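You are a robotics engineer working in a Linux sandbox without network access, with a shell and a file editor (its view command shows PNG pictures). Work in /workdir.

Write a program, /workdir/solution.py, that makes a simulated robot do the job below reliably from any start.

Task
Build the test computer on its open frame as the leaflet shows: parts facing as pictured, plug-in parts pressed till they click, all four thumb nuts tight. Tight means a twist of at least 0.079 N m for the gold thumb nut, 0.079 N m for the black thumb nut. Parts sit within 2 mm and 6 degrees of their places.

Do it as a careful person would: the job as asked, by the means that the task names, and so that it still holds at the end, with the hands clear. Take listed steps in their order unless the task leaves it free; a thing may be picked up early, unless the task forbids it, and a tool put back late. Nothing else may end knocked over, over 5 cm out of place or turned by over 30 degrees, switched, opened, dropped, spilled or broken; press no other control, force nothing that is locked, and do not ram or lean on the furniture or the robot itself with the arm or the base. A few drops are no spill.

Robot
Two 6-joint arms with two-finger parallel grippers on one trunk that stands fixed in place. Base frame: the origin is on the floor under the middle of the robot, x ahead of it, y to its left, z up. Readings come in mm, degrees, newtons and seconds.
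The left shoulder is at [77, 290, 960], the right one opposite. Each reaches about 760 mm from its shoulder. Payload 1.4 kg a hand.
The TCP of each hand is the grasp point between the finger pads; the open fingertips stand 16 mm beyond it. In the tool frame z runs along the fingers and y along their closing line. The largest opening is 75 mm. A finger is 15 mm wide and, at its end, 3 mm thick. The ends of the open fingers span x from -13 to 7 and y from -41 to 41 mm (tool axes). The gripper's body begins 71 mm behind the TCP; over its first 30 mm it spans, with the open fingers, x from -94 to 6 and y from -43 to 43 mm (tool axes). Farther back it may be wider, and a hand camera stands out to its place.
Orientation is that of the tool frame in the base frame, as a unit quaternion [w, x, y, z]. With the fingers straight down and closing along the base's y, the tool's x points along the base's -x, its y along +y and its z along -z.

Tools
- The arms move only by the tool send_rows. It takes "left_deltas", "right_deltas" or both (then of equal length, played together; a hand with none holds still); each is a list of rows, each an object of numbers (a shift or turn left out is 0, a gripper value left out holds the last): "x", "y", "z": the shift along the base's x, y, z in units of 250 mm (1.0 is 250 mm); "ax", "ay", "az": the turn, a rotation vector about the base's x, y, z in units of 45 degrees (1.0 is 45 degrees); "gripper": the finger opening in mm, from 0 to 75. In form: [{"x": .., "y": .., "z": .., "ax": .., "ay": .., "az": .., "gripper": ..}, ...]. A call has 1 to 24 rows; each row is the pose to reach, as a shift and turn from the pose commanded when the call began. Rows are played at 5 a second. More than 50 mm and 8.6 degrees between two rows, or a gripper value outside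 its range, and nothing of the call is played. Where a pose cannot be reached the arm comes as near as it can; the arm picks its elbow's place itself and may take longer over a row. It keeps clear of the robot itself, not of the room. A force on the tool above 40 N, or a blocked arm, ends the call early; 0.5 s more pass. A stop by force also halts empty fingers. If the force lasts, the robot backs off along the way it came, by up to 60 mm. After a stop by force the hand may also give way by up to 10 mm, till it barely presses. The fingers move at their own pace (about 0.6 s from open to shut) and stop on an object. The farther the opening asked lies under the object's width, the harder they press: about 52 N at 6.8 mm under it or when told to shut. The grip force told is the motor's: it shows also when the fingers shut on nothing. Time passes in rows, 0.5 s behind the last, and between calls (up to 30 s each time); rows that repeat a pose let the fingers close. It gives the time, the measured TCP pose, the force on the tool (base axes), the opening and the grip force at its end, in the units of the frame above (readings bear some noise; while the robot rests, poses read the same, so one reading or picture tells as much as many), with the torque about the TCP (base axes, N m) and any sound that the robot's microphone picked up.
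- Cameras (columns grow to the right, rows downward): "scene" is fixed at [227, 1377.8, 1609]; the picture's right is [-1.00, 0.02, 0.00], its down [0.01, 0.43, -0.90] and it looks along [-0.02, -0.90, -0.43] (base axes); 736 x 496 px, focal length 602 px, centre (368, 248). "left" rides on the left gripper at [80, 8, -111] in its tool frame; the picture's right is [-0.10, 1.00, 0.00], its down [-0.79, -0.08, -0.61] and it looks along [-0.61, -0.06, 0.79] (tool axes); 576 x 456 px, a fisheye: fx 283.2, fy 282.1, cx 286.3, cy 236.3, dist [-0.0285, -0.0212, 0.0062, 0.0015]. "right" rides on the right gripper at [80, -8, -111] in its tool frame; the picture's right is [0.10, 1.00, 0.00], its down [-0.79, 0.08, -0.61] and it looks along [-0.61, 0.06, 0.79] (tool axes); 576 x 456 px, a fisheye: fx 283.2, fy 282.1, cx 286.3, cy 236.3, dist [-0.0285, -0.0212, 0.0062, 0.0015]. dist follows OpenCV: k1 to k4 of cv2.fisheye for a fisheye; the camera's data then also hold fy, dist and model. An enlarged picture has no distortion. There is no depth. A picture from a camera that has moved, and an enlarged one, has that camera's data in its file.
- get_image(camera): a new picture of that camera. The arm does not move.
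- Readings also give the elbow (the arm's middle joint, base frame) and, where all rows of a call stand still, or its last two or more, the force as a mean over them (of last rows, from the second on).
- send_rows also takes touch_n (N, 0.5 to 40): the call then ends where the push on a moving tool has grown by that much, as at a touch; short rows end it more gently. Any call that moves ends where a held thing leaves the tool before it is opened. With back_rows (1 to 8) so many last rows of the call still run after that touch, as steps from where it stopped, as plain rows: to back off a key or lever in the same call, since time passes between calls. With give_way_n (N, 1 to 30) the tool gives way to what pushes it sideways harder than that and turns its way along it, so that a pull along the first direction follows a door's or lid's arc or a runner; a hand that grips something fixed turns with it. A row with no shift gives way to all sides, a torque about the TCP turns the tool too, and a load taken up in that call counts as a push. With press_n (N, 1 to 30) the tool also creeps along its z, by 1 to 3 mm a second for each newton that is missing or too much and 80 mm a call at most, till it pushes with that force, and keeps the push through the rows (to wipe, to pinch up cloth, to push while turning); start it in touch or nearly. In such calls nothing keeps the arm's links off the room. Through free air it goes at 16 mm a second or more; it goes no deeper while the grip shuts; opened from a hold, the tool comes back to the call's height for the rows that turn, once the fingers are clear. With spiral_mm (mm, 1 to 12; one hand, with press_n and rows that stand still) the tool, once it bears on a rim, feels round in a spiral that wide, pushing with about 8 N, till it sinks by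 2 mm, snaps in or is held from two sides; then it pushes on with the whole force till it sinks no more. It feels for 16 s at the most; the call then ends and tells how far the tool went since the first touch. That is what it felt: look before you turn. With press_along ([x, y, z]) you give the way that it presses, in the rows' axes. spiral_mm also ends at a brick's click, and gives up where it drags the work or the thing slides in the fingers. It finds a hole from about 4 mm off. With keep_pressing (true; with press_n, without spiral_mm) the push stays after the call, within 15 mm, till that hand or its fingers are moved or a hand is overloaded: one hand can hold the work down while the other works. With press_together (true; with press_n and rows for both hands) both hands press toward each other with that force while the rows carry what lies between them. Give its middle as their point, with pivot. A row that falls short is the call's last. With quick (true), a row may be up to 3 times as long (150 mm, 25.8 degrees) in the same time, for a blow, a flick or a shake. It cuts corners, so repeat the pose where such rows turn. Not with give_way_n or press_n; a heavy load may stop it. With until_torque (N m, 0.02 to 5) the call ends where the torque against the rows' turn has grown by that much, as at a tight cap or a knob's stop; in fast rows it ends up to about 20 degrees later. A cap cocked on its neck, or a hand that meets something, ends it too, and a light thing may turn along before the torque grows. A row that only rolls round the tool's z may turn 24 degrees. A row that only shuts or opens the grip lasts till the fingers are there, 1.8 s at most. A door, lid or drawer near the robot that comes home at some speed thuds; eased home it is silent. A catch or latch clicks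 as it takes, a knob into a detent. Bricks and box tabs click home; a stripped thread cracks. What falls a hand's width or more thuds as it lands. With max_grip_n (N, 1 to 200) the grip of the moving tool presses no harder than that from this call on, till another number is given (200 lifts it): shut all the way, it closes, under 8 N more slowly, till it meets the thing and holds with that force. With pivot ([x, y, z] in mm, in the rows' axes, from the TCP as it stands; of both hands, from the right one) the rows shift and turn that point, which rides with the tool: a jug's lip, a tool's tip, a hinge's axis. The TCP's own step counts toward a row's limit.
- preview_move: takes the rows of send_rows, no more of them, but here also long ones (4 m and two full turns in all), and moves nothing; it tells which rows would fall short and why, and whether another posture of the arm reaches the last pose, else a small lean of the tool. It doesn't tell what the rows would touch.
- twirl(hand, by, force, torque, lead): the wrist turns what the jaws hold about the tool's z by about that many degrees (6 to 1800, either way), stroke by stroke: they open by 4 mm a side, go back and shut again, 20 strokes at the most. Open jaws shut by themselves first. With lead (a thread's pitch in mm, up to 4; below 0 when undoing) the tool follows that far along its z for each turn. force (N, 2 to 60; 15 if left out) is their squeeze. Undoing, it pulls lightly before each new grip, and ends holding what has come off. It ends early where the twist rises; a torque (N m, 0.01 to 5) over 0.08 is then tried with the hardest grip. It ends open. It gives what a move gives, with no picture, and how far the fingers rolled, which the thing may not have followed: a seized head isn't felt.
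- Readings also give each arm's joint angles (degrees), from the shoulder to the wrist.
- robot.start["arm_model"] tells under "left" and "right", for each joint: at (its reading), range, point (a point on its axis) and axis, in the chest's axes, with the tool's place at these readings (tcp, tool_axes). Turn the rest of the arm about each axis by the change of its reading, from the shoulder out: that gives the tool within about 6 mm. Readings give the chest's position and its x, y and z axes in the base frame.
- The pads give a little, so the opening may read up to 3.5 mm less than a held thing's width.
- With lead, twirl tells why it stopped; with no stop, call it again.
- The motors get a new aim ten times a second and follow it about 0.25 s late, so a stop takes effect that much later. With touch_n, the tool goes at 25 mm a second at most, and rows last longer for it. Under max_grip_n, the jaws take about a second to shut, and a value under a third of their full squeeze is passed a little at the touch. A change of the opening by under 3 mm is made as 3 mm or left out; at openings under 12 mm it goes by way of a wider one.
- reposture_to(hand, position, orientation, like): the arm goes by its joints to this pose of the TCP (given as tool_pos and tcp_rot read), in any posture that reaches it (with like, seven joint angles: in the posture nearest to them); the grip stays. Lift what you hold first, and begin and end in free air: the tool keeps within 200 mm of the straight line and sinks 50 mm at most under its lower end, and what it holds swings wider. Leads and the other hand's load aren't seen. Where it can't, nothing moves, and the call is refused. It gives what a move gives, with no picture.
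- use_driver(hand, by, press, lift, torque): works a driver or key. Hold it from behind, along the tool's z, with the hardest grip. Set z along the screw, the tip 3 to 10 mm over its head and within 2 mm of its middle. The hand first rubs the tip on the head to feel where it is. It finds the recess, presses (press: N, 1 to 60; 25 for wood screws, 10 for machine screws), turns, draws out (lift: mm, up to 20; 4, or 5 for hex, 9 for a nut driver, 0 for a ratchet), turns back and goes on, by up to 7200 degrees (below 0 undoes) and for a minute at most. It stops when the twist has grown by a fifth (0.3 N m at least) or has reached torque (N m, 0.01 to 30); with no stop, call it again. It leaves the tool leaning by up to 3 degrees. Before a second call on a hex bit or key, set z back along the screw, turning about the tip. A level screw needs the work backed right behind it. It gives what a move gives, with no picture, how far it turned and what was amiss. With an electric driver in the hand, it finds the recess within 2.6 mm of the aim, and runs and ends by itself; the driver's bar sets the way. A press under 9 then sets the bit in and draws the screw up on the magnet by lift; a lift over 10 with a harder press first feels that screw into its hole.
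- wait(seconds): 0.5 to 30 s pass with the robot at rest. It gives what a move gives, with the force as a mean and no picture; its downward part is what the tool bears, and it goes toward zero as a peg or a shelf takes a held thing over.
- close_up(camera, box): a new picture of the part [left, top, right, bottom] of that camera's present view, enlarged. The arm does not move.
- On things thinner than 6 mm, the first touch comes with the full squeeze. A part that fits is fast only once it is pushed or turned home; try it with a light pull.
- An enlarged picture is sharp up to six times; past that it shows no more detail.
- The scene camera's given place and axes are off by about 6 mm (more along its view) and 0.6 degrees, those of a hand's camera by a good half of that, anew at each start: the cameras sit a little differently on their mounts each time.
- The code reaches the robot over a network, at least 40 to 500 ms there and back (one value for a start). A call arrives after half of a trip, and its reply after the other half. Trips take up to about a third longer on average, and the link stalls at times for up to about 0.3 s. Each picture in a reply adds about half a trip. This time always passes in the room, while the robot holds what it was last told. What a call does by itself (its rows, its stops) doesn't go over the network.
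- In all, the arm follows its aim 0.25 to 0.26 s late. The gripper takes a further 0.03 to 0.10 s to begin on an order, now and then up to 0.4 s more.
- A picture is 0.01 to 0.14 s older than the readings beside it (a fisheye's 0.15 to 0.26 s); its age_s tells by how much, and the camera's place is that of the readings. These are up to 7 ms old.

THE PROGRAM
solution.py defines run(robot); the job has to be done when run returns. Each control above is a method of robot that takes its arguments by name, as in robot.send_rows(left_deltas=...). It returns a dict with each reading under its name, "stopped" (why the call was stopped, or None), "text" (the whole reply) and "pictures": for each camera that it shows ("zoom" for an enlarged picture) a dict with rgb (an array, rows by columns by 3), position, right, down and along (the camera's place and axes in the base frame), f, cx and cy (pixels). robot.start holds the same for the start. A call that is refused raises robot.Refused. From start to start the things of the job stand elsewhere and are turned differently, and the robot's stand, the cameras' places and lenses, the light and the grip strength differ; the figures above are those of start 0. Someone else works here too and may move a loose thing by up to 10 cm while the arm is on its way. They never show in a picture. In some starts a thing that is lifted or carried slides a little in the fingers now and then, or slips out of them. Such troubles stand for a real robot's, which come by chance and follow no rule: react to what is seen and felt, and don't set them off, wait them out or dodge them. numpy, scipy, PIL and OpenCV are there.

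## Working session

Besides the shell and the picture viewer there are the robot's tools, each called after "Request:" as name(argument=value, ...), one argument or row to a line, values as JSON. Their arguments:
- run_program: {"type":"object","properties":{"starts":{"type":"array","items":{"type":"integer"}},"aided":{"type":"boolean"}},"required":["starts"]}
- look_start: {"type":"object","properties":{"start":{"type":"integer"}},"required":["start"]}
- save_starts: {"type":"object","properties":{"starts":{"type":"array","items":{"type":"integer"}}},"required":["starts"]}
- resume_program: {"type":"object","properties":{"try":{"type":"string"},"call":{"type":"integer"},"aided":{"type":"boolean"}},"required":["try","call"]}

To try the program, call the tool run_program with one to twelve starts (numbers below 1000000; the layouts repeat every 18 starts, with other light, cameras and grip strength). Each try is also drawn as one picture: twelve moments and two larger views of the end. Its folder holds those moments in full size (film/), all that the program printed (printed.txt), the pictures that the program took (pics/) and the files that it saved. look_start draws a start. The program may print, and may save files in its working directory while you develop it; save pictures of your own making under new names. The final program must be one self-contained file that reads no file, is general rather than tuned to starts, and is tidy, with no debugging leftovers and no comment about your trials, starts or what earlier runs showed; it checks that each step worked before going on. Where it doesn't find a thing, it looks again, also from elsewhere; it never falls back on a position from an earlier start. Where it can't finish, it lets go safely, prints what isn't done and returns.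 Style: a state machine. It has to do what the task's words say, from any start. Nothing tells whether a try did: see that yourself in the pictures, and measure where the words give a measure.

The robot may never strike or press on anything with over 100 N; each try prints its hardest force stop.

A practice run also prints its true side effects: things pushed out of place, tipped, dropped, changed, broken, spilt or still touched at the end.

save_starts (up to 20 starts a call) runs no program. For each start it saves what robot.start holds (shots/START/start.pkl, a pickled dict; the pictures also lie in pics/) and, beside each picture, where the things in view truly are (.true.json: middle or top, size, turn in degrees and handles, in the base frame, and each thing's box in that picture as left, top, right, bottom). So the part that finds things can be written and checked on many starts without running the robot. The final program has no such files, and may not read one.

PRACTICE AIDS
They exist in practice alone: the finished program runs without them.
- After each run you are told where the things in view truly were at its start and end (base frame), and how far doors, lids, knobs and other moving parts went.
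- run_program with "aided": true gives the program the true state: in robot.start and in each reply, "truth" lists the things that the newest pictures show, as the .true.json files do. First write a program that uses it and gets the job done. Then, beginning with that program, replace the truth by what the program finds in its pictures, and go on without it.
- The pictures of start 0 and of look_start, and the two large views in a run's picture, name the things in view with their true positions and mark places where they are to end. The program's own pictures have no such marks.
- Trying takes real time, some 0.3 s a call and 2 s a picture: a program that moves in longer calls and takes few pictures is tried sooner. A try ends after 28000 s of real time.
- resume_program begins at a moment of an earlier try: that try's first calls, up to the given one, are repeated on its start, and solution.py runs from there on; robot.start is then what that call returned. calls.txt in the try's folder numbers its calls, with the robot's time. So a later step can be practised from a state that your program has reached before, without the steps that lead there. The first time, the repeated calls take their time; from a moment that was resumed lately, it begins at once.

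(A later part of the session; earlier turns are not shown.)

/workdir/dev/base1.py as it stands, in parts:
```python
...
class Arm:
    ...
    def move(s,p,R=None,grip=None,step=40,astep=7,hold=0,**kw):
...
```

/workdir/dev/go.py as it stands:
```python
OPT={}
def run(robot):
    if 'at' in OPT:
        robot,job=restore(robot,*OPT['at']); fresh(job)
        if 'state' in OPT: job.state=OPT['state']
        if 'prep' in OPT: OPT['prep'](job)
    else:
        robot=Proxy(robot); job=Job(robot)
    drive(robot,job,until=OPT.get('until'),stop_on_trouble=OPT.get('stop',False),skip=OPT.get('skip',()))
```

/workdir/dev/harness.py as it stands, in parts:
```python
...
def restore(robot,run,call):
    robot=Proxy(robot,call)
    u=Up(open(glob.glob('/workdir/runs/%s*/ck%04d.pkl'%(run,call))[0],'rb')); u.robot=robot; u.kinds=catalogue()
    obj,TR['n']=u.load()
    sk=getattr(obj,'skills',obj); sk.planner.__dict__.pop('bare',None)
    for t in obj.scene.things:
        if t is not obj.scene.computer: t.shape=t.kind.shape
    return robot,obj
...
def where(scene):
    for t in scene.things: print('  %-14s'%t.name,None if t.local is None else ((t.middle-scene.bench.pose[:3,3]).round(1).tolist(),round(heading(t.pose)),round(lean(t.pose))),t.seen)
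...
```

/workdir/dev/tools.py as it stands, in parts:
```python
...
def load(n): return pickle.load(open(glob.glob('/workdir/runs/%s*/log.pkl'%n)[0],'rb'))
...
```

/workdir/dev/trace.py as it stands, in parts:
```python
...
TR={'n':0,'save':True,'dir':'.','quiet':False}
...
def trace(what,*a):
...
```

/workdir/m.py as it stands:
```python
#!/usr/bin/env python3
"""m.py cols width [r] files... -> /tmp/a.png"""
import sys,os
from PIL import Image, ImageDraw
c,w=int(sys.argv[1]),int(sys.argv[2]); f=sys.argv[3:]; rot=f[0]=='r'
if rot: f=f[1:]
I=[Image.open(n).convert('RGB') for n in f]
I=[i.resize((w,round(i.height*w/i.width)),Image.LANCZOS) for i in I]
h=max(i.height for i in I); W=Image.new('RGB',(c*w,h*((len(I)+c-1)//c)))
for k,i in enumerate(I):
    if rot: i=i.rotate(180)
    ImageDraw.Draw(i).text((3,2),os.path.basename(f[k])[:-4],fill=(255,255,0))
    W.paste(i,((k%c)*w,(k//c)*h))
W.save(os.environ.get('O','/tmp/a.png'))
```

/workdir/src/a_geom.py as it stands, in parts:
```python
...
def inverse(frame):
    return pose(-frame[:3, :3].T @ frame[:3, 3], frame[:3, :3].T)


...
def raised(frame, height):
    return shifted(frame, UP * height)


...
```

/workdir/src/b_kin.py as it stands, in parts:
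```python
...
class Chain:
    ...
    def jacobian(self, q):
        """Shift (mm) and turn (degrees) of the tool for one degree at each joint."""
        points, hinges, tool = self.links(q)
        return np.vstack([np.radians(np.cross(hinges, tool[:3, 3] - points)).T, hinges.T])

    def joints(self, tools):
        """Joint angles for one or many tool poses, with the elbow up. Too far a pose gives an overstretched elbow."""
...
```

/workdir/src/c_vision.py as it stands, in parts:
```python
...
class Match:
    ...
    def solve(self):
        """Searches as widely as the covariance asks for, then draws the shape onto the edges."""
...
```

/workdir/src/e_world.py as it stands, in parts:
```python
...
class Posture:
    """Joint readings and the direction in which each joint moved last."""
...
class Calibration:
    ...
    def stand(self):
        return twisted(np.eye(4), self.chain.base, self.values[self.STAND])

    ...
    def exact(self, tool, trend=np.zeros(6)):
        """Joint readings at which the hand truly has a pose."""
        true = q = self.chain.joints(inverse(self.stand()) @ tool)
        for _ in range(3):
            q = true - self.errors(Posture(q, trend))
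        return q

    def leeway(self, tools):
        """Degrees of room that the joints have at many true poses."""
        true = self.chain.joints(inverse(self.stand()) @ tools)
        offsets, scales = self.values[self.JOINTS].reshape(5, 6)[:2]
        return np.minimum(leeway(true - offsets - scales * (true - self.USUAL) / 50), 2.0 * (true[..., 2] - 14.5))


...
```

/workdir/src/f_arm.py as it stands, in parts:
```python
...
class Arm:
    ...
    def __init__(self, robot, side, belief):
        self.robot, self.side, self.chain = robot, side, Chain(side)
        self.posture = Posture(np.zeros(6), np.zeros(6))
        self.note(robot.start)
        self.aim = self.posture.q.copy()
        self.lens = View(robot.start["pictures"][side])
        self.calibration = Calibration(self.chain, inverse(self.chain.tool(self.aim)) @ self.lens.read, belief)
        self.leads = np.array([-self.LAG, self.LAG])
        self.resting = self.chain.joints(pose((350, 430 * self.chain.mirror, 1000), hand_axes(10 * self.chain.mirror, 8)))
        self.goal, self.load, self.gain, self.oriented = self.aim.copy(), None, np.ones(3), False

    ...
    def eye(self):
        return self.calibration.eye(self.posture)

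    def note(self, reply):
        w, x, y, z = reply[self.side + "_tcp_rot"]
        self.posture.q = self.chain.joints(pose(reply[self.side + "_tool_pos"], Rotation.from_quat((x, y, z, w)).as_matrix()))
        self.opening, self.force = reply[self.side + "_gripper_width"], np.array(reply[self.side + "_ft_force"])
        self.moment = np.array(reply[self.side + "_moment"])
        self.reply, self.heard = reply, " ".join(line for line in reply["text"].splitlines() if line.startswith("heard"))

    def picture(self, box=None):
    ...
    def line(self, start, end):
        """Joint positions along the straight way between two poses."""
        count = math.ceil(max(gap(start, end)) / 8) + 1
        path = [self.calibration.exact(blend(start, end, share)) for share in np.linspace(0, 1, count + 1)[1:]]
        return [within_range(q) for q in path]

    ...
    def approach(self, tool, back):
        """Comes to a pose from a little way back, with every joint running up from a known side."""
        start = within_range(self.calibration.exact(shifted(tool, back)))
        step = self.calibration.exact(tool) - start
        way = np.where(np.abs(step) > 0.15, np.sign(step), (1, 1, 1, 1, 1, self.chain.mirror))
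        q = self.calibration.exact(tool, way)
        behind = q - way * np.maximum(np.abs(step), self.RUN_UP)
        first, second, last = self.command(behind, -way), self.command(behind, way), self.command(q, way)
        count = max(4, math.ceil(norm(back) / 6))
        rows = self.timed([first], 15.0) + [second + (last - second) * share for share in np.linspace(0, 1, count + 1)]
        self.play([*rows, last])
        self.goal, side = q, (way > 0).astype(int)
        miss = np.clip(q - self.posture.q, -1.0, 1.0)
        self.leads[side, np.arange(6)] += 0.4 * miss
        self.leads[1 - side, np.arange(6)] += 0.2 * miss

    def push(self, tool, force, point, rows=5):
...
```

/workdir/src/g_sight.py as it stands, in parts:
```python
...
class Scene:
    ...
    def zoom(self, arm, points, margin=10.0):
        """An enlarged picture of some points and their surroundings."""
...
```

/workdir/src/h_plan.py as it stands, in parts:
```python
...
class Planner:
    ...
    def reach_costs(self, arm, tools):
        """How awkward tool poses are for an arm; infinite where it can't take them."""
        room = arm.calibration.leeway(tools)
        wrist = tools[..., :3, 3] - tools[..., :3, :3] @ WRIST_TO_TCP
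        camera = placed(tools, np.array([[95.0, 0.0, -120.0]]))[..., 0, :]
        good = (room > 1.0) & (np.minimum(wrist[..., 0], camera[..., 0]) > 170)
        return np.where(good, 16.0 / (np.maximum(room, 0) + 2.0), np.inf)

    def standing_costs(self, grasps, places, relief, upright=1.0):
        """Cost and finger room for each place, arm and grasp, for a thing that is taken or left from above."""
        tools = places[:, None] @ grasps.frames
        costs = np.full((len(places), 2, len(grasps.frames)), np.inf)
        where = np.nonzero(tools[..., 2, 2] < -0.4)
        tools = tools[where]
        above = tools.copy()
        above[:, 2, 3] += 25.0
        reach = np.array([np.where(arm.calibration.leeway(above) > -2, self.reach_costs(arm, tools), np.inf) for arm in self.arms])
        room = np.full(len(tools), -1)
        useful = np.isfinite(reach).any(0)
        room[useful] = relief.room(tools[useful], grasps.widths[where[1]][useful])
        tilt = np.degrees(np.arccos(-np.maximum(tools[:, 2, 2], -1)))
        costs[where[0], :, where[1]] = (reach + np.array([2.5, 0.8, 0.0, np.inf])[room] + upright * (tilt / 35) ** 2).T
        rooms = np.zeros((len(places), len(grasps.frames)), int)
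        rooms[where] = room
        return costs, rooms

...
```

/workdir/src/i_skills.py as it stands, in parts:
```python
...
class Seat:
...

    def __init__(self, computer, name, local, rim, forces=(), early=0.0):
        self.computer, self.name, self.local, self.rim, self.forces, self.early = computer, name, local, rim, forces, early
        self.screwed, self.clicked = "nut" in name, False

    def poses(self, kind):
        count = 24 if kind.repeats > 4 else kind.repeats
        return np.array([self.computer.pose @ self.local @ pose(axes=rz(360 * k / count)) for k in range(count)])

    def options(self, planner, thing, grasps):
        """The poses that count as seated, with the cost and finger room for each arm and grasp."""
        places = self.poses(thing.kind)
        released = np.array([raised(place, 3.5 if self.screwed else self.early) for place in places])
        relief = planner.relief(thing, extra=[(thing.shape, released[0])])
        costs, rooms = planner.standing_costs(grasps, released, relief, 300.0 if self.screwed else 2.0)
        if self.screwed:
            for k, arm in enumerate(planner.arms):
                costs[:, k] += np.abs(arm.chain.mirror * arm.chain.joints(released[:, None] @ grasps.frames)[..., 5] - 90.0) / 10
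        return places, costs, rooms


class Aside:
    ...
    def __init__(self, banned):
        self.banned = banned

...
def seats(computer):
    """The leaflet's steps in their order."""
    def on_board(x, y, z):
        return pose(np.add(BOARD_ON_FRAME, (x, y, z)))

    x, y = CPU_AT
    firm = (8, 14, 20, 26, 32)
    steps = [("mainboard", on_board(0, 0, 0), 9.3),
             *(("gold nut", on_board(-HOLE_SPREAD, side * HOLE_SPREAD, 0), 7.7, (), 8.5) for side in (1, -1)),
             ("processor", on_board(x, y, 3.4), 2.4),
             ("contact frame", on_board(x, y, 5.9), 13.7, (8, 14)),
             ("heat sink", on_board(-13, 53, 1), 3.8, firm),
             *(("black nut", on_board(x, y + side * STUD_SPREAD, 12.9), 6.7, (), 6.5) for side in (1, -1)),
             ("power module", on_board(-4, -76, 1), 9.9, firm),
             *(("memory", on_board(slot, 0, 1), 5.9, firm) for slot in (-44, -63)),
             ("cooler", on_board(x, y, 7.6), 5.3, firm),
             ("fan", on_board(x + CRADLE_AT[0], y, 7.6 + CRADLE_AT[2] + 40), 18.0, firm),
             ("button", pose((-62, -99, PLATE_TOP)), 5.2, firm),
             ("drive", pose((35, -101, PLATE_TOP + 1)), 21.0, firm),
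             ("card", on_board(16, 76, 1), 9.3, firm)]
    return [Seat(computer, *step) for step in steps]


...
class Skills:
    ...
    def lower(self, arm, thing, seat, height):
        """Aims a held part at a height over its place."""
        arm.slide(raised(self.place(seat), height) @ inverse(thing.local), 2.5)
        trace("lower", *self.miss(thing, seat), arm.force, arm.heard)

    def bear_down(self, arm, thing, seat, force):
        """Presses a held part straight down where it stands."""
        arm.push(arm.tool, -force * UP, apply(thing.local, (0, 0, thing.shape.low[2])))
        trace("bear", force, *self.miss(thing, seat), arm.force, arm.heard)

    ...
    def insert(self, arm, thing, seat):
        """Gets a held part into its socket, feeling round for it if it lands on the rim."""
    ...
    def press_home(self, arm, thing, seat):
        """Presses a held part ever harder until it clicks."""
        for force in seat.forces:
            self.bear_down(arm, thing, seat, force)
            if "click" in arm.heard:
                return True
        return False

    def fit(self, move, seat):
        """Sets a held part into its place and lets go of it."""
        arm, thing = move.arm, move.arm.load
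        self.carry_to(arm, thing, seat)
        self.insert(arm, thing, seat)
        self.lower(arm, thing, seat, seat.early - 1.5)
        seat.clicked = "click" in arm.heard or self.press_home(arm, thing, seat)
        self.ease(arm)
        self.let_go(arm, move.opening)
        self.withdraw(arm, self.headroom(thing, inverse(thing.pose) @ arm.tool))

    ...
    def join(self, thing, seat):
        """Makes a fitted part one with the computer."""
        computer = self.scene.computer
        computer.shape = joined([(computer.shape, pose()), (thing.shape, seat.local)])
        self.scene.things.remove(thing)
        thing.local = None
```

Request:
resume_program(
  try="036_start10",
  call=111,
)

```text
start 10: the program ran to its end; ended at 381 s after 101 calls; force stops 0; side effects: wpc power is still touched; picture: runs/037_start10/film.png
truly, at the start (base frame, mm): open test frame middle [507.0, 146.0, 756.0], turned -88.0 degrees; bare mainboard middle [515.0, 395.0, 776.0], turned -90.0 degrees; desktop processor middle [365.0, 455.0, 758.0], turned -90.0 degrees; contact frame middle [365.0, 360.0, 759.0], turned -90.0 degrees; gold thumb nut middle [434.0, 0.0, 747.0], turned -12.0 degrees; black thumb nut middle [321.0, 263.0, 747.0], turned -99.0 degrees; purple memory module middle [349.0, -110.0, 760.0], turned -90.0 degrees; gold thumb nut middle [364.0, 230.0, 747.0], turned -158.0 degrees; black thumb nut middle [362.0, 23.0, 747.0], turned 85.0 degrees; purple memory module middle [390.0, -110.0, 760.0], turned -90.0 degrees; chipset heat sink middle [312.0, 23.0, 749.0], turned -159.0 degrees; start button module middle [341.0, 128.0, 748.0], turned -52.0 degrees; plug-in power module middle [370.0, -227.0, 763.0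], turned -90.0 degrees; tower cooler middle [577.0, -315.0, 767.0], turned 15.0 degrees; cooler fan middle [507.0, -39.0, 784.0], turned -54.0 degrees; slim graphics card middle [515.0, -230.0, 783.0], turned -90.0 degrees
truly, at the end (base frame, mm): open test frame middle [507.0, 146.0, 756.0], turned -88.0 degrees; bare mainboard middle [507.0, 166.0, 777.0], turned -88.0 degrees; desktop processor middle [524.0, 155.0, 768.0], turned -88.0 degrees; contact frame middle [524.0, 155.0, 772.0], turned 92.0 degrees; gold thumb nut middle [434.0, 0.0, 747.0], turned -12.0 degrees; black thumb nut middle [321.0, 263.0, 747.0], turned -99.0 degrees; purple memory module middle [349.0, -110.0, 760.0], turned -90.0 degrees; gold thumb nut middle [364.0, 230.0, 747.0], turned -158.0 degrees; black thumb nut middle [362.0, 23.0, 747.0], turned 85.0 degrees; purple memory module middle [390.0, -110.0, 760.0], turned -90.0 degrees; chipset heat sink middle [492.0, 218.0, 774.0], turned -178.0 degrees; start button module middle [341.0, 128.0, 748.0], turned -52.0 degrees; plug-in power module middle [505.0, 91.0, 788.0], turned -87.0 degrees; tower cooler middle [577.0, -315.0, 767.0], turned 15.0 degrees; cooler fan middle [507.0, -39.0, 784.0], turned -54.0 degrees; slim graphics card middle [515.0, -230.0, 783.0], turned -90.0 degrees
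er module  ok  q0.52 s0.53 c0.51 n312 su0.9 tw[ 0.1  0.  -0.1  0.2 -0.1  0.1] @[467.   44.2 775.4]
hover [-1.52 -0.56] 12.03 12.19 [-0.12 -1.09  2.26 -0.82 -0.19  0.03]
hover [ 0.31 -0.2 ] 12.38 12.52 [-0.02  0.97 -2.04  1.09 -0.12  0.21]
lower [0.96 0.18] [11.24 11.87] [-0.1  0.  -0.2] 
bear 4.0 [ 0.74 -0.62] [10.51 11.02] [ 0.  -0.1  3.7] 
stir [-0.13 -2.46] [10.58 10.67] [-0.4 -0.8  1.8] 
076 meas frame         ok  q0.64 s0.67 c0.62 n336 su2.5 tw[ 1.8 -0.7  0.3 -0.  -0.1 -0.1] @[471.5 100.2 740.5]
077 meas power module  ok  q0.51 s0.52 c0.49 n312 su0.9 tw[ 0.2  0.  -0.   0.  -0.   0.2] @[467.5  44.7 775.4]
hover [-1.09  0.09] 12.11 12.17 [ 0.04  2.11 -4.33  2.25 -0.12 -0.1 ]
hover [-10.13  -3.28] 11.5 12.84 [-0.43  0.97 -1.58 -1.25 -0.04 -0.12]
hover [3.03 9.19] 40.52 42.86 [-0.52  2.95 -0.27  0.32 -0.34  0.01]
hover [-13.99  -8.2 ] 7.85 10.21 [-0.29  1.66 -3.39 -1.42  0.11  0.03]
lower [-22.   -15.96] [-15.26 -10.62] [-3.2  0.3  5.2] 
bear 4.0 [-7.39 -2.12] [8.24 9.33] [-1.3  0.4  8.6] 
stir [-6.69 -1.55] [6.64 7.75] [-2.   0.3  7.5] 
078 meas frame         BAD q0.13 s0.07 c0.26 n352 su1.0 tw[-0.3 -0.9 -0.6 -0.2  0.   0. ] @[469.5  99.9 739.6]
079 meas power module  ok  q0.47 s0.53 c0.41 n329 su1.1 tw[ 0.5  0.  -0.2 -0.2 -0.1  0.1] @[474.3  54.9 807.6]
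hover [ 5.85 10.18] 43.13 45.87 [-0.28  4.74 -3.45  2.41  0.1  -0.07]
hover [-12.98  -7.71] 5.66 8.37 [ 0.1   1.03 -2.44 -1.6   1.13  0.01]
hover [-14.    -8.86] 5.51 8.13 [-0.13  1.51 -3.51 -1.31  0.44  0.07]
hover [-15.87 -10.42] -4.26 -1.21 [-0.31 -1.11 -0.23 -2.88 -0.06 -0.06]
lower [-13.67  -8.8 ] [5.39 7.9 ] [-4.3 -1.2  0.7] 
bear 4.0 [-42.26 -34.55] [-46.93 -37.64] [-1.5 -0.6  0.8] 
stir [-1.8   2.68] [23.32 23.67] [-5.3 -0.4 11.1] 
080 meas frame         BAD q0.28 s0.16 c0.50 n301 su2.1 tw[ 0.6 -0.   1.5  0.2 -0.1 -0.3] @[470.4 100.9 741.7]
081 meas power module  ok  q0.53 s0.53 c0.52 n320 su1.0 tw[ 0.6  0.1 -0.3  0.1  0.   0.1] @[458.5  37.8 773.1]
hover [-10.63  -6.62] 9.13 10.77 [-0.39  1.18 -2.44 -1.21 -0.39  0.11]
hover [-11.99  -7.43] 4.61 7.11 [ 0.03  0.37 -1.44 -1.81  0.85  0.01]
hover [-7.68 -4.  ] 8.85 10.16 [-0.12  1.81 -3.92  0.48  0.29 -0.1 ]
hover [-6.07 -2.36] 6.92 8.0 [-0.14 -0.27 -0.23 -0.78  0.32  0.05]
lower [-12.88  -8.52] [5.77 8.29] [-4.4 -1.6  3.1] 
bear 4.0 [-35.96 -29.53] [-38.32 -30.25] [-2.4  0.5  4.4] 
stir [-5.46 -1.95] [6.42 7.32] [-3.4  0.4 11.4] 
Trouble in 'deliver': the power module does not go into its place
== checkpoint 212 recover power module t=381 real=407
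```

```bash
cd /workdir; grep -v " meas .* ok " runs/037_start10/printed.txt | head -70 | cut -c1-150
```

```text
== checkpoint 111 check processor t=0 real=0
inspect [ 0.18 -0.57] 1.33 1.75
choose contact frame pick left 3.57 67.4 [[  0.03   0.    -1.  ]
 [326.84 314.05 773.3 ]]
== checkpoint 113 pick contact frame t=154 real=3
close_on miss [-0.2  -0.11  0.59]
gripped 53.0 54.0
choose contact frame deliver left 1.72 63.4 [[ -0.01  -0.    -1.  ]
 [485.08 109.57 784.8 ]]
== checkpoint 121 deliver contact frame t=168 real=16
hover [ 0.76 -0.37] 15.24 15.46 [-0.08  0.47 -1.16  0.82 -0.16  0.09]
lower [-1.5   0.14] [11.97 12.5 ] [-1.9  1.5 -0.9] 
bear 4.0 [0.28 0.97] [5.79 6.75] [ 0.  -0.2  0.3] 
lower [-0.73 -0.58] [2.32 2.78] [-0.2 -0.4 -0.2] 
bear 8 [0.67 1.24] [-0.35  0.44] [0.  0.2 5.5] 
bear 14 [0.52 0.87] [-1.61 -0.66] [-1.9  0.1 11.9] 
== checkpoint 134 check contact frame t=195 real=54
inspect [0.12 0.3 ] 0.44 1.15
choose heat sink pick left 2.36 33.4 [[ -0.    -0.    -1.  ]
 [274.86 -23.78 766.88]]
== checkpoint 136 pick heat sink t=196 real=57
close_on miss [-0.52  0.49  0.29]
gripped 19.0 20.0
choose heat sink deliver left 0.52 33.4 [[ -0.01   0.    -1.  ]
 [453.72 172.41 790.02]]
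== checkpoint 144 deliver heat sink t=210 real=72
hover [ 1.32 -1.16] 6.9 7.06 [ 0.07 -0.08  0.44 -0.19  0.35  0.2 ]
hover [ 0.57 -0.54] 7.11 7.19 [ 0.01  0.04  0.16 -0.07  0.1  -0.15]
lower [-0.59  0.61] [1.5  1.64] [ 0.5 -0.5  2.2] 
lower [-0.08  0.75] [1.73 1.79] [-1.1 -0.1  0.1] 
bear 8 [-1.04 -1.03] [0.5  0.63] [ 0.9 -0.4  7.6] 
bear 14 [-1.25 -0.81] [-0.42 -0.18] [-0.6  0.6 13.7] 
   #154 send_rows ['heard: snap'] None []
bear 20 [-2.05 -1.62] [-2.03 -1.73] [ 1.2 -0.3 19. ] heard: snap
bear 26 [-3.29 -2.73] [-3.19 -2.73] [ 0.1  0.2 26.4] 
bear 32 [-6.71 -0.86] [-8.29 -7.56] [-0.3  0.5 29.7] 
== checkpoint 159 check heat sink t=239 real=125
inspect [-0.17 -0.45] -0.11 0.16
choose power module pick right 5.84 21.5 [[   0.5    -0.01   -0.87]
 [ 315.55 -273.73  784.21]]
== checkpoint 161 pick power module t=241 real=127
close_on miss [ 1.32 -1.02  1.88]
close_on miss [ 1.07 -0.39  0.8 ]
gripped 8.1 8.1
choose power module deliver right 3.06 21.5 [[  0.49   0.02  -0.87]
 [449.22  43.92 801.76]]
== checkpoint 171 deliver power module t=262 real=147
hover [3.72 4.56] 22.9 23.85 [-0.09  0.43  1.38 -0.67  0.1  -0.06]
hover [0.6 2.2] 16.33 16.67 [-0.15 -0.44  1.69 -0.83 -0.11  0.18]
hover [1.93 2.28] 13.57 14.03 [-0.07 -0.35  0.84  0.1  -0.09  0.17]
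hover [0.12 1.65] 18.35 19.07 [-0.13  2.71 -4.29  2.45 -0.12 -0.08]
lower [5.99 2.08] [14.45 15.29] [1.  1.  1.6] 
bear 4.0 [4.82 0.84] [13.14 13.65] [-0.1 -0.4  4.5] 
stir [3.32 2.65] [13.38 14.23] [1.  0.7 6.4] 
hover [-1.52 -0.56] 12.03 12.19 [-0.12 -1.09  2.26 -0.82 -0.19  0.03]
hover [ 0.31 -0.2 ] 12.38 12.52 [-0.02  0.97 -2.04  1.09 -0.12  0.21]
lower [0.96 0.18] [11.24 11.87] [-0.1  0.  -0.2] 
bear 4.0 [ 0.74 -0.62] [10.51 11.02] [ 0.  -0.1  3.7] 
stir [-0.13 -2.46] [10.58 10.67] [-0.4 -0.8  1.8] 
hover [-1.09  0.09] 12.11 12.17 [ 0.04  2.11 -4.33  2.25 -0.12 -0.1 ]
hover [-10.13  -3.28] 11.5 12.84 [-0.43  0.97 -1.58 -1.25 -0.04 -0.12]
hover [3.03 9.19] 40.52 42.86 [-0.52  2.95 -0.27  0.32 -0.34  0.01]
hover [-13.99  -8.2 ] 7.85 10.21 [-0.29  1.66 -3.39 -1.42  0.11  0.03]
lower [-22.   -15.96] [-15.26 -10.62] [-3.2  0.3  5.2] 
bear 4.0 [-7.39 -2.12] [8.24 9.33] [-1.3  0.4  8.6] 
stir [-6.69 -1.55] [6.64 7.75] [-2.   0.3  7.5] 
078 meas frame         BAD q0.13 s0.07 c0.26 n352 su1.0 tw[-0.3 -0.9 -0.6 -0.2  0.   0. ] @[469.5  99.9 739.6]
hover [ 5.85 10.18] 43.13 45.87 [-0.28  4.74 -3.45  2.41  0.1  -0.07]
hover [-12.98  -7.71] 5.66 8.37 [ 0.1   1.03 -2.44 -1.6   1.13  0.01]
hover [-14.    -8.86] 5.51 8.13 [-0.13  1.51 -3.51 -1.31  0.44  0.07]
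```

```bash
cd /workdir; cat lib.py; cat > dev/ck.py <<'EOF'
# offline checkpoint loading: exec(open('dev/ck.py').read()); job=ck('037',171)
import glob,sys,pickle
exec(''.join(open(f).read() for f in sorted(glob.glob('/workdir/src/*.py'))))
exec(open('/workdir/dev/trace.py').read()); exec(open('/workdir/dev/harness.py').read()); TR['dir']='/tmp'
class _R: start=None; Refused=type('Refused',(Exception,),{})
def ck(run,call): return restore(_R(),run,call)[1]
EOF
python3 - <<'EOF'
exec(open('dev/ck.py').read())
job=ck('037',171); A=job.arms[1]; th=A.load
for h in (26,12,0):
    print(A.calibration.exact(raised(job.move.place,h)@job.move.grasp))
print(A.leads, A.aim, A.posture.q, A.reply['right_joint angles'])
job=ck('037',212); A=job.arms[1]
print(A.leads, A.aim, A.posture.q, A.reply['right_joint angles']); print(job.arms[0].leads)
EOF
```

```text
import glob,os
for f in sorted(glob.glob('/workdir/src/*.py'))+['/workdir/dev/tools.py','/workdir/dev/trace.py']: exec(compile(open(f).read(),f,'exec'))
if os.path.exists('/tmp/a.png'): os.remove('/tmp/a.png')
[ 44.18  73.11  26.46  61.59 106.88  38.76]
[ 44.19  72.34  31.15  57.69 106.88  38.77]
[ 44.19  72.3   33.96  54.95 106.88  38.77]
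[[-0.25 -0.9  -0.63 -0.45 -0.47 -0.36]
 [ 0.24  0.46  0.53  0.6   0.4   0.31]] [ 15.4    5.67 139.39   9.67  96.07  13.4 ] [ 15.46   6.4  140.13   9.21  96.03  13.69] [15.5, 6.4, 0.0, 140.1, 9.2, 96.0, 13.7]
[[-0.84  0.4  -4.36 -2.68 -0.09 -0.31]
 [-0.92  3.82 -0.48 -0.51  1.17  0.34]] [ 42.81  83.7   16.1   66.09 106.51  38.66] [ 43.82  78.31  18.48  65.54 106.35  38.34] [43.8, 78.1, 0.0, 18.9, 65.3, 106.4, 38.3]
[[-0.24 -0.77 -0.81 -0.06 -0.46 -0.4 ]
 [ 0.26  0.71  0.17  0.8   0.43  0.18]]
```

```bash
cd /workdir && python3 - <<'EOF'
s=open('src/f_arm.py').read()
s=s.replace('''        miss = np.clip(q - self.posture.q, -1.0, 1.0)
        self.leads[side, np.arange(6)] += 0.4 * miss
        self.leads[1 - side, np.arange(6)] += 0.2 * miss
''','''        effect = self.chain.jacobian(q) * np.repeat((1.0, 2.5), 3)[:, None]
        miss = np.clip(np.linalg.solve(effect.T @ effect + 0.8 * np.eye(6), effect.T @ effect @ (q - self.posture.q)), -1, 1)
        self.leads[side, np.arange(6)] += 0.5 * miss
        self.leads[1 - side, np.arange(6)] += 0.2 * miss
        self.leads = np.clip(self.leads, [-2.4 * self.LAG, 0 * self.LAG], [0 * self.LAG, 2.4 * self.LAG])
''')
s=s.replace('''        self.reply, self.heard = reply, " ".join(line for line in reply["text"].splitlines() if line.startswith("heard"))''',
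'''        self.reply, self.heard = reply, " ".join(line for line in reply["text"].splitlines() if line.startswith("heard"))
        self.clicks += "click" in self.heard or "snap" in self.heard''')
s=s.replace("        self.posture = Posture(np.zeros(6), np.zeros(6))\n","        self.posture, self.clicks = Posture(np.zeros(6), np.zeros(6)), 0\n")
open('src/f_arm.py','w').write(s)

s=open('src/e_world.py').read()
s=s.replace('''    def leeway(self, tools):
        """Degrees of room that the joints have at many true poses."""
        true = self.chain.joints(inverse(self.stand()) @ tools)
        offsets, scales = self.values[self.JOINTS].reshape(5, 6)[:2]
        return np.minimum(leeway(true - offsets - scales * (true - self.USUAL) / 50), 2.0 * (true[..., 2] - 14.5))
''','''    def roughly(self, tools):
        """Joint readings, to about a degree, for many true poses."""
        true = self.chain.joints(inverse(self.stand()) @ tools)
        offsets, scales = self.values[self.JOINTS].reshape(5, 6)[:2]
        q = true - offsets - scales * (true - self.USUAL) / 50
        q[..., 2] = np.minimum(q[..., 2], 19.0 + 4.0 * (true[..., 2] - 14.5))
        return q

    def leeway(self, tools):
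        return leeway(self.roughly(tools))
''')
open('src/e_world.py','w').write(s)

s=open('src/h_plan.py').read()
s=s.replace('''        room = arm.calibration.leeway(tools)
        wrist =''','''        q = arm.calibration.roughly(tools)
        room = leeway(q)
        wrist =''')
s=s.replace("        return np.where(good, 16.0 / (np.maximum(room, 0) + 2.0), np.inf)","        return np.where(good, 16.0 / (np.maximum(room, 0) + 2.0) + (np.maximum(60.0 - q[..., 2], 0) / 14) ** 2, np.inf)")
s=s.replace("def standing_costs(self, grasps, places, relief, upright=1.0):","def standing_costs(self, grasps, places, relief, upright=1.0, care=1.0):")
s=s.replace("(reach + np.array([2.5, 0.8, 0.0, np.inf])","(care * reach + np.array([2.5, 0.8, 0.0, np.inf])")
open('src/h_plan.py','w').write(s)

s=open('src/i_skills.py').read()
s=s.replace("300.0 if self.screwed else 2.0)","300.0 if self.screwed else 2.0, 2.5)")
s=s.replace('''        for force in seat.forces:
            self.bear_down(arm, thing, seat, force)
            if "click" in arm.heard:
                return True
        return False
''','''        for force in seat.forces:
            if not arm.clicks:
                self.bear_down(arm, thing, seat, force)
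''')
s=s.replace('''        self.insert(arm, thing, seat)
        self.lower(arm, thing, seat, seat.early - 1.5)
        seat.clicked = "click" in arm.heard or self.press_home(arm, thing, seat)
''','''        arm.clicks = 0
        self.insert(arm, thing, seat)
        self.lower(arm, thing, seat, seat.early - 1.5)
        self.press_home(arm, thing, seat)
        seat.clicked = arm.clicks > 0
''')
s=s.replace("def __init__(self, computer, name, local, rim, forces=(), early=0.0):","def __init__(self, computer, name, local, rim, forces=(5,), early=0.0):")
s=s.replace("13.7, (8, 14)),","13.7),")
s=s.replace("firm = (8, 14, 20, 26, 32)","firm = (6, 12, 18, 23, 27)")
open('src/i_skills.py','w').write(s)
s=open('dev/harness.py').read()
s=s.replace("    for t in obj.scene.things:\n","    for a in obj.scene.arms: a.__dict__.setdefault('clicks',0)\n    for t in obj.scene.things:\n")
open('dev/harness.py','w').write(s)
EOF
./mk.py dev/go.py "OPT.update(at=('037_start10',161),state='choose',stop=True,skip=('gold nut','black nut'))"
cat > p.sh <<'EOF'
#!/bin/bash
# p.sh NNN [from-line] : printed log without good measurements
for d in runs/$1*; do echo "#### $d"; grep -v " meas .* ok \|^ \[" $d/printed.txt | tail -n +${2:-1} | cut -c1-${W:-140}; done
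EOF
chmod +x p.sh
```

```text
(no output)
```

Request:
resume_program(
  try="037_start10",
  call=161,
)

```text
start 10: the program ran to its end; ended at 358 s after 45 calls; force stops 0; side effects: wpc power is still touched; picture: runs/038_start10/film.png
truly, at the start (base frame, mm): open test frame middle [507.0, 146.0, 756.0], turned -88.0 degrees; bare mainboard middle [515.0, 395.0, 776.0], turned -90.0 degrees; desktop processor middle [365.0, 455.0, 758.0], turned -90.0 degrees; contact frame middle [365.0, 360.0, 759.0], turned -90.0 degrees; gold thumb nut middle [434.0, 0.0, 747.0], turned -12.0 degrees; black thumb nut middle [321.0, 263.0, 747.0], turned -99.0 degrees; purple memory module middle [349.0, -110.0, 760.0], turned -90.0 degrees; gold thumb nut middle [364.0, 230.0, 747.0], turned -158.0 degrees; black thumb nut middle [362.0, 23.0, 747.0], turned 85.0 degrees; purple memory module middle [390.0, -110.0, 760.0], turned -90.0 degrees; chipset heat sink middle [312.0, 23.0, 749.0], turned -159.0 degrees; start button module middle [341.0, 128.0, 748.0], turned -52.0 degrees; plug-in power module middle [370.0, -227.0, 763.0], turned -90.0 degrees; tower cooler middle [577.0, -315.0, 767.0], turned 15.0 degrees; cooler fan middle [507.0, -39.0, 784.0], turned -54.0 degrees; slim graphics card middle [515.0, -230.0, 783.0], turned -90.0 degrees
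truly, at the end (base frame, mm): open test frame middle [507.0, 146.0, 756.0], turned -88.0 degrees; bare mainboard middle [507.0, 167.0, 777.0], turned -88.0 degrees; desktop processor middle [523.0, 156.0, 768.0], turned -88.0 degrees; contact frame middle [523.0, 156.0, 772.0], turned 92.0 degrees; gold thumb nut middle [434.0, 0.0, 747.0], turned -12.0 degrees; black thumb nut middle [321.0, 263.0, 747.0], turned -99.0 degrees; gold thumb nut middle [364.0, 230.0, 747.0], turned -158.0 degrees; black thumb nut middle [362.0, 23.0, 747.0], turned 85.0 degrees; purple memory module middle [390.0, -110.0, 760.0], turned -90.0 degrees; chipset heat sink middle [492.0, 219.0, 774.0], turned -178.0 degrees; start button module middle [341.0, 128.0, 748.0], turned -52.0 degrees; plug-in power module middle [515.0, 97.0, 794.0], turned -86.0 degrees; tower cooler middle [577.0, -315.0, 767.0], turned 15.0 degrees; cooler fan middle [507.0, -39.0, 784.0], turned -54.0 degrees; slim graphics card middle [515.0, -230.0, 783.0], turned -90.0 degrees; test drive middle [495.0, -173.0, 794.0], turned -90.0 degrees
  0.6] 
bear 4.0 [-0.74 -4.18] [11.84 12.3 ] [-0.2 -1.3  2.3] 
stir [-0.5  -5.14] [11.31 11.55] [-3.9 -2.7  2.5] 
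074 meas frame         ok  q0.61 s0.58 c0.65 n331 su4.1 tw[-1.1  0.7  1.2  0.   0.2 -0.1] @[468.4 101.5 741.4]
075 meas power module  BAD q0.18 s0.11 c0.31 n344 su1.3 tw[-0.  -0.1  0.1 -0.2  0.1  0.1] @[469.2  44.3 777.8]
hover [ 1.12 -0.26] 14.09 14.76 [-0.14  1.03 -1.53  1.02 -0.31 -0.01]
hover [-0.09  1.48] 13.99 14.12 [ 0.02  0.46 -0.6   0.51  0.33  0.04]
hover [0.61 0.67] 14.23 14.31 [ 0.02 -0.06  0.49 -0.27  0.09  0.19]
lower [0.51 0.6 ] [13.88 14.17] [-0.2 -0.4  4. ] 
bear 4.0 [ 0.73 -0.61] [13.83 14.32] [ 1.5 -0.9  2.8] 
stir [ 0.95 -1.29] [13.35 13.65] [-0.7 -0.3  6.1] 
076 meas frame         ok  q0.62 s0.59 c0.65 n332 su2.0 tw[-0.3 -0.   0.2 -0.1  0.1 -0.1] @[469.1 100.8 740.4]
077 meas power module  BAD q0.18 s0.10 c0.30 n343 su2.9 tw[-0.2 -0.3  0.1 -0.4  0.1  0.2] @[469.7  44.4 777.6]
hover [1.76 0.11] 13.88 14.34 [ 0.    0.24 -0.17  0.27 -0.23  0.03]
hover [-0.54 -1.11] 13.64 13.73 [ 0.03  0.71 -1.13  0.49 -0.06 -0.09]
hover [0.12 1.93] 13.84 13.95 [-0.08 -0.11  0.49 -0.17  0.12  0.02]
hover [ 0.08 -0.15] 14.06 14.25 [-0.03  0.38 -0.42  0.24 -0.06  0.34]
lower [1.17 1.12] [13.63 14.14] [-0.9 -1.6  4.8] 
bear 4.0 [0.97 0.49] [13.58 14.  ] [-0.1  1.1  5.6] 
stir [ 1.49 -0.21] [13.15 13.45] [-1.7 -1.7  3.7] 
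078 meas frame         ok  q0.63 s0.60 c0.67 n326 su1.7 tw[ 0.3 -0.1  0.2 -0.1  0.  -0. ] @[469.8 100.8 740.4]
079 meas power module  BAD q0.14 s0.06 c0.32 n350 su0.5 tw[ 0.   0.1 -0.  -0.1  0.2 -0. ] @[469.2  45.6 777.1]
hover [1.08 0.82] 13.77 13.87 [ 0.11 -0.69  1.75 -1.05  0.2   0.1 ]
hover [0.66 0.5 ] 13.69 13.71 [ 0.02 -0.45  1.18 -0.77 -0.05 -0.22]
lower [1.3  0.68] [13.4  13.79] [-0.2 -0.3  1.6] 
bear 4.0 [1.29 0.25] [13.51 13.92] [-0.2  0.6  5.4] 
stir [ 1.49 -0.3 ] [13.39 13.58] [-0.8 -1.5  4.3] 
080 meas frame         ok  q0.64 s0.62 c0.65 n335 su1.1 tw[-0.   0.1  0.  -0.   0.1  0. ] @[469.6 101.  740.2]
081 meas power module  BAD q0.31 s0.30 c0.32 n279 su2.9 tw[-0.3 -0.4  0.   0.1  0.2  0.3] @[468.2  43.2 777.1]
hover [ 0.26 -1.29] 13.71 13.84 [ 0.09  0.47 -0.64  0.26 -0.03  0.18]
hover [0.81 0.78] 13.66 13.95 [-0.13 -0.39  1.01 -0.52 -0.37  0.05]
lower [1.06 0.28] [13.32 13.86] [-1.6 -1.7  2.3] 
bear 4.0 [ 0.92 -0.55] [12.9  13.49] [-0.2 -1.4  5.6] 
stir [ 1.18 -1.04] [12.79 12.94] [-0.6 -0.2  7.2] 
Trouble in 'deliver': the power module does not go into its place
== checkpoint 206 recover power module t=358 real=179
```

```bash
cd /workdir; head -36 runs/038_start10/printed.txt | cut -c1-140; cd runs/038_start10; ../../m.py 4 400 $(ls m*.jpg | head -12)
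```

```text
choose power module pick right 16.83 21.5 [[   0.5    -0.01   -0.87]
 [ 312.12 -273.69  790.23]]
== checkpoint 161 pick power module t=0 real=1
068 meas power module  ok  q0.61 s0.53 c0.69 n398 su2.9 tw[-3.8  1.1  2.6  0.5  1.  -0.2] @[ 328.7 -273.   746.2]
069 meas power module  ok  q0.55 s0.46 c0.65 n383 su2.1 tw[-2.3  0.4 -0.1  0.2  0.3  0.1] @[ 330.2 -273.4  743.7]
close_on miss [ 1.67 -1.32  1.4 ]
close_on miss [ 2.57 -0.17  1.47]
close_on miss [-1.1  -0.07  0.25]
gripped 7.8 8.1
choose power module deliver right 12.85 21.5 [[  0.5    0.02  -0.87]
 [447.48  43.83 809.56]]
== checkpoint 172 deliver power module t=265 real=21
070 meas frame         ok  q0.66 s0.67 c0.66 n346 su3.4 tw[ 8.1 -0.7  6.   0.4 -0.6 -0.1] @[477.5 100.2 746.2]
071 meas power module  ok  q0.60 s0.63 c0.56 n414 su5.8 tw[-0.1 -1.9 -0.4 -2.9  0.4 -1.5] @[458.3  47.8 790.6]
072 meas frame         ok  q0.66 s0.66 c0.66 n328 su1.7 tw[ 1.1  1.3  0.8  0.1 -0.2  0.1] @[470.7 102.  741. ]
073 meas power module  ok  q0.59 s0.60 c0.58 n405 su1.7 tw[ 0.3 -0.1  0.1 -0.1 -0.2 -0.2] @[467.6  44.2 776.6]
hover [-0.73 -0.35] 13.3 13.49 [-0.06  0.48 -0.7   0.5   0.03 -0.17]
lower [-0.03 -1.98] [12.74 13.02] [-2.1 -3.5  0.6] 
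bear 4.0 [-0.74 -4.18] [11.84 12.3 ] [-0.2 -1.3  2.3] 
stir [-0.5  -5.14] [11.31 11.55] [-3.9 -2.7  2.5] 
074 meas frame         ok  q0.61 s0.58 c0.65 n331 su4.1 tw[-1.1  0.7  1.2  0.   0.2 -0.1] @[468.4 101.5 741.4]
075 meas power module  BAD q0.18 s0.11 c0.31 n344 su1.3 tw[-0.  -0.1  0.1 -0.2  0.1  0.1] @[469.2  44.3 777.8]
hover [ 1.12 -0.26] 14.09 14.76 [-0.14  1.03 -1.53  1.02 -0.31 -0.01]
hover [-0.09  1.48] 13.99 14.12 [ 0.02  0.46 -0.6   0.51  0.33  0.04]
hover [0.61 0.67] 14.23 14.31 [ 0.02 -0.06  0.49 -0.27  0.09  0.19]
lower [0.51 0.6 ] [13.88 14.17] [-0.2 -0.4  4. ] 
bear 4.0 [ 0.73 -0.61] [13.83 14.32] [ 1.5 -0.9  2.8] 
stir [ 0.95 -1.29] [13.35 13.65] [-0.7 -0.3  6.1] 
076 meas frame         ok  q0.62 s0.59 c0.65 n332 su2.0 tw[-0.3 -0.   0.2 -0.1  0.1 -0.1] @[469.1 100.8 740.4]
077 meas power module  BAD q0.18 s0.10 c0.30 n343 su2.9 tw[-0.2 -0.3  0.1 -0.4  0.1  0.2] @[469.7  44.4 777.6]
hover [1.76 0.11] 13.88 14.34 [ 0.    0.24 -0.17  0.27 -0.23  0.03]
hover [-0.54 -1.11] 13.64 13.73 [ 0.03  0.71 -1.13  0.49 -0.06 -0.09]
hover [0.12 1.93] 13.84 13.95 [-0.08 -0.11  0.49 -0.17  0.12  0.02]
hover [ 0.08 -0.15] 14.06 14.25 [-0.03  0.38 -0.42  0.24 -0.06  0.34]
lower [1.17 1.12] [13.63 14.14] [-0.9 -1.6  4.8] 
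bear 4.0 [0.97 0.49] [13.58 14.  ] [-0.1  1.1  5.6] 
```

View /tmp/a.png

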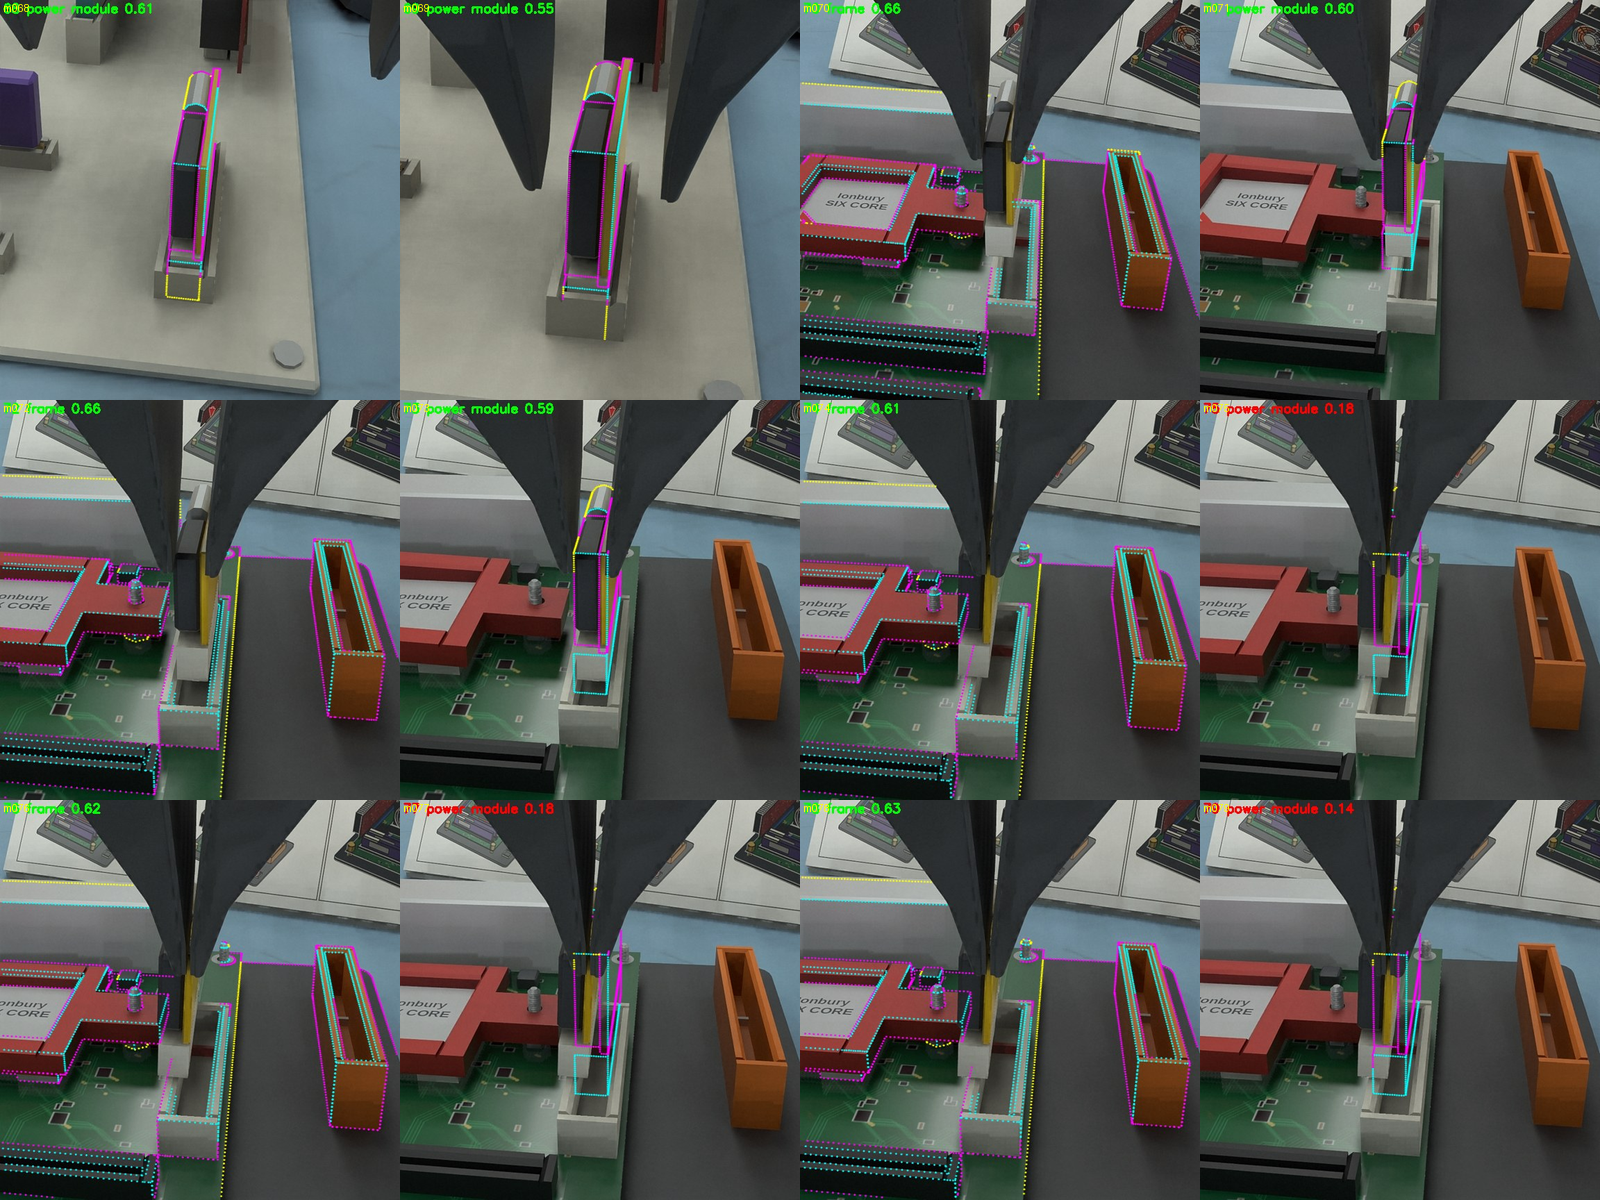

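```bash
cd /workdir; python3 - <<'EOF'
import json,glob,math
for n in range(18):
    T={}
    for f in glob.glob('shots/%d/pics/*.true.json'%n):
        for t in json.load(open(f))['things']:
            T[(t['name'],tuple(t['centre']))]=t
    g=lambda s:[t for (k,_),t in T.items() if s in k]
    b=g('mainboard')[0]['centre']; f=g('test frame')[0]
    L=[('%s(%d,%d)'%(k.split()[0][0]+k.split()[-1][0],t['centre'][0],t['centre'][1])) for (k,_),t in T.items() if any(w in k for w in('nut','sink','button','cooler'))]
    print(n,'b',int(b[0]),int(b[1]),'f',int(f['centre'][0]),int(f['centre'][1]),int(f['yaw']),' '.join(L))
EOF
```

```text
0 b 565 395 f 518 145 -87 gn(363,226) bn(397,-7) gn(361,-50) bn(647,142) cs(366,99) sm(358,32) tc(720,-120) cf(432,-299)
1 b 565 395 f 545 135 -90 gn(385,123) bn(358,394) gn(414,247) cs(502,280) sm(404,59) tc(635,-135) cf(502,-80)
2 b 615 245 f 622 2 -107 gn(474,399) bn(765,193) gn(433,-66) bn(409,111) cs(461,-30) sm(434,31) tc(480,-462) cf(552,-230)
3 b 615 395 f 595 135 -90 gn(419,259) bn(475,539) gn(407,345) bn(456,192) cs(456,107) sm(748,275) tc(547,-327) cf(397,-178)
4 b 515 295 f 456 22 -89 bn(309,239) gn(316,162) bn(300,-47) cs(324,-89) sm(623,2) tc(547,-393) cf(335,-436)
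5 b 615 345 f 621 75 -96 gn(390,-74) bn(449,171) gn(527,230) bn(429,69) cs(432,13) sm(522,-359) tc(728,-193) cf(552,-130)
6 b 515 295 f 495 35 -90 bn(310,-27) gn(635,197) bn(347,7) cs(297,-230) sm(308,-82) tc(612,-171) cf(534,-427)
7 b 615 445 f 629 186 -81 gn(472,283) bn(484,238) gn(392,433) bn(440,205) cs(412,83) sm(414,-208) tc(579,-35) cf(524,-262)
8 b 615 245 f 586 -5 -90 gn(420,29) bn(435,-71) cs(396,-382) sm(425,-13) tc(451,-472) cf(552,-230)
9 b 613 293 f 605 68 -170 gn(412,437) bn(565,429) gn(408,-77) bn(402,-146) cs(431,-5) sm(423,52) tc(705,-130) cf(712,-278)
10 b 515 395 f 507 146 -88 gn(434,0) bn(321,263) gn(364,230) bn(362,23) cs(312,23) sm(341,128) tc(577,-315) cf(507,-39)
11 b 515 245 f 505 -27 -89 gn(314,-58) bn(340,386) gn(357,-50) bn(311,-330) cs(648,-132) sm(308,-140) tc(616,-308) cf(452,-230)
12 b 565 345 f 541 100 -91 gn(382,57) bn(367,230) gn(414,161) bn(387,116) cs(361,167) sm(550,-56) tc(680,-223) cf(502,-130)
13 b 565 345 f 605 79 -88 gn(413,491) bn(460,121) gn(367,67) bn(413,149) cs(449,9) sm(344,-304) tc(696,-299) cf(453,-386)
14 b 565 445 f 569 193 -82 gn(429,165) bn(356,302) gn(429,293) bn(368,234) cs(420,208) sm(358,185) tc(659,-8) cf(572,-60)
15 b 565 295 f 565 42 -83 gn(390,88) bn(410,138) gn(350,191) bn(555,-111) cs(406,24) sm(680,-193) tc(599,-180) cf(791,-180)
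16 b 615 345 f 627 91 85 gn(402,403) bn(436,-32) gn(419,83) bn(435,49) cs(473,75) sm(421,215) tc(649,-130) cf(552,-130)
17 b 565 295 f 545 35 -90 gn(352,-96) bn(342,243) gn(408,56) bn(678,-26) cs(399,105) sm(399,159) tc(594,-145) cf(356,-21)
```

```bash
cd /workdir/runs/038_start10; ls pics/*zoom.png | head -5; python3 - <<'EOF'
import cv2,glob,numpy as np
f=sorted(glob.glob('pics/*zoom.png'))
a=cv2.imread(f[2])[::-1,::-1]; b=cv2.imread('m071.jpg'); c=cv2.imread(f[3])[::-1,::-1]; d=cv2.imread('m073.jpg')
im=np.hstack([x[90:440,210:380] for x in (a,b,c,d)])
cv2.imwrite('/tmp/a.png',cv2.resize(im,None,fx=2.3,fy=2.3,interpolation=cv2.INTER_CUBIC))
EOF
```

```text
pics/197_zoom.png
pics/201_zoom.png
pics/205_zoom.png
pics/212_zoom.png
pics/214_zoom.png
```

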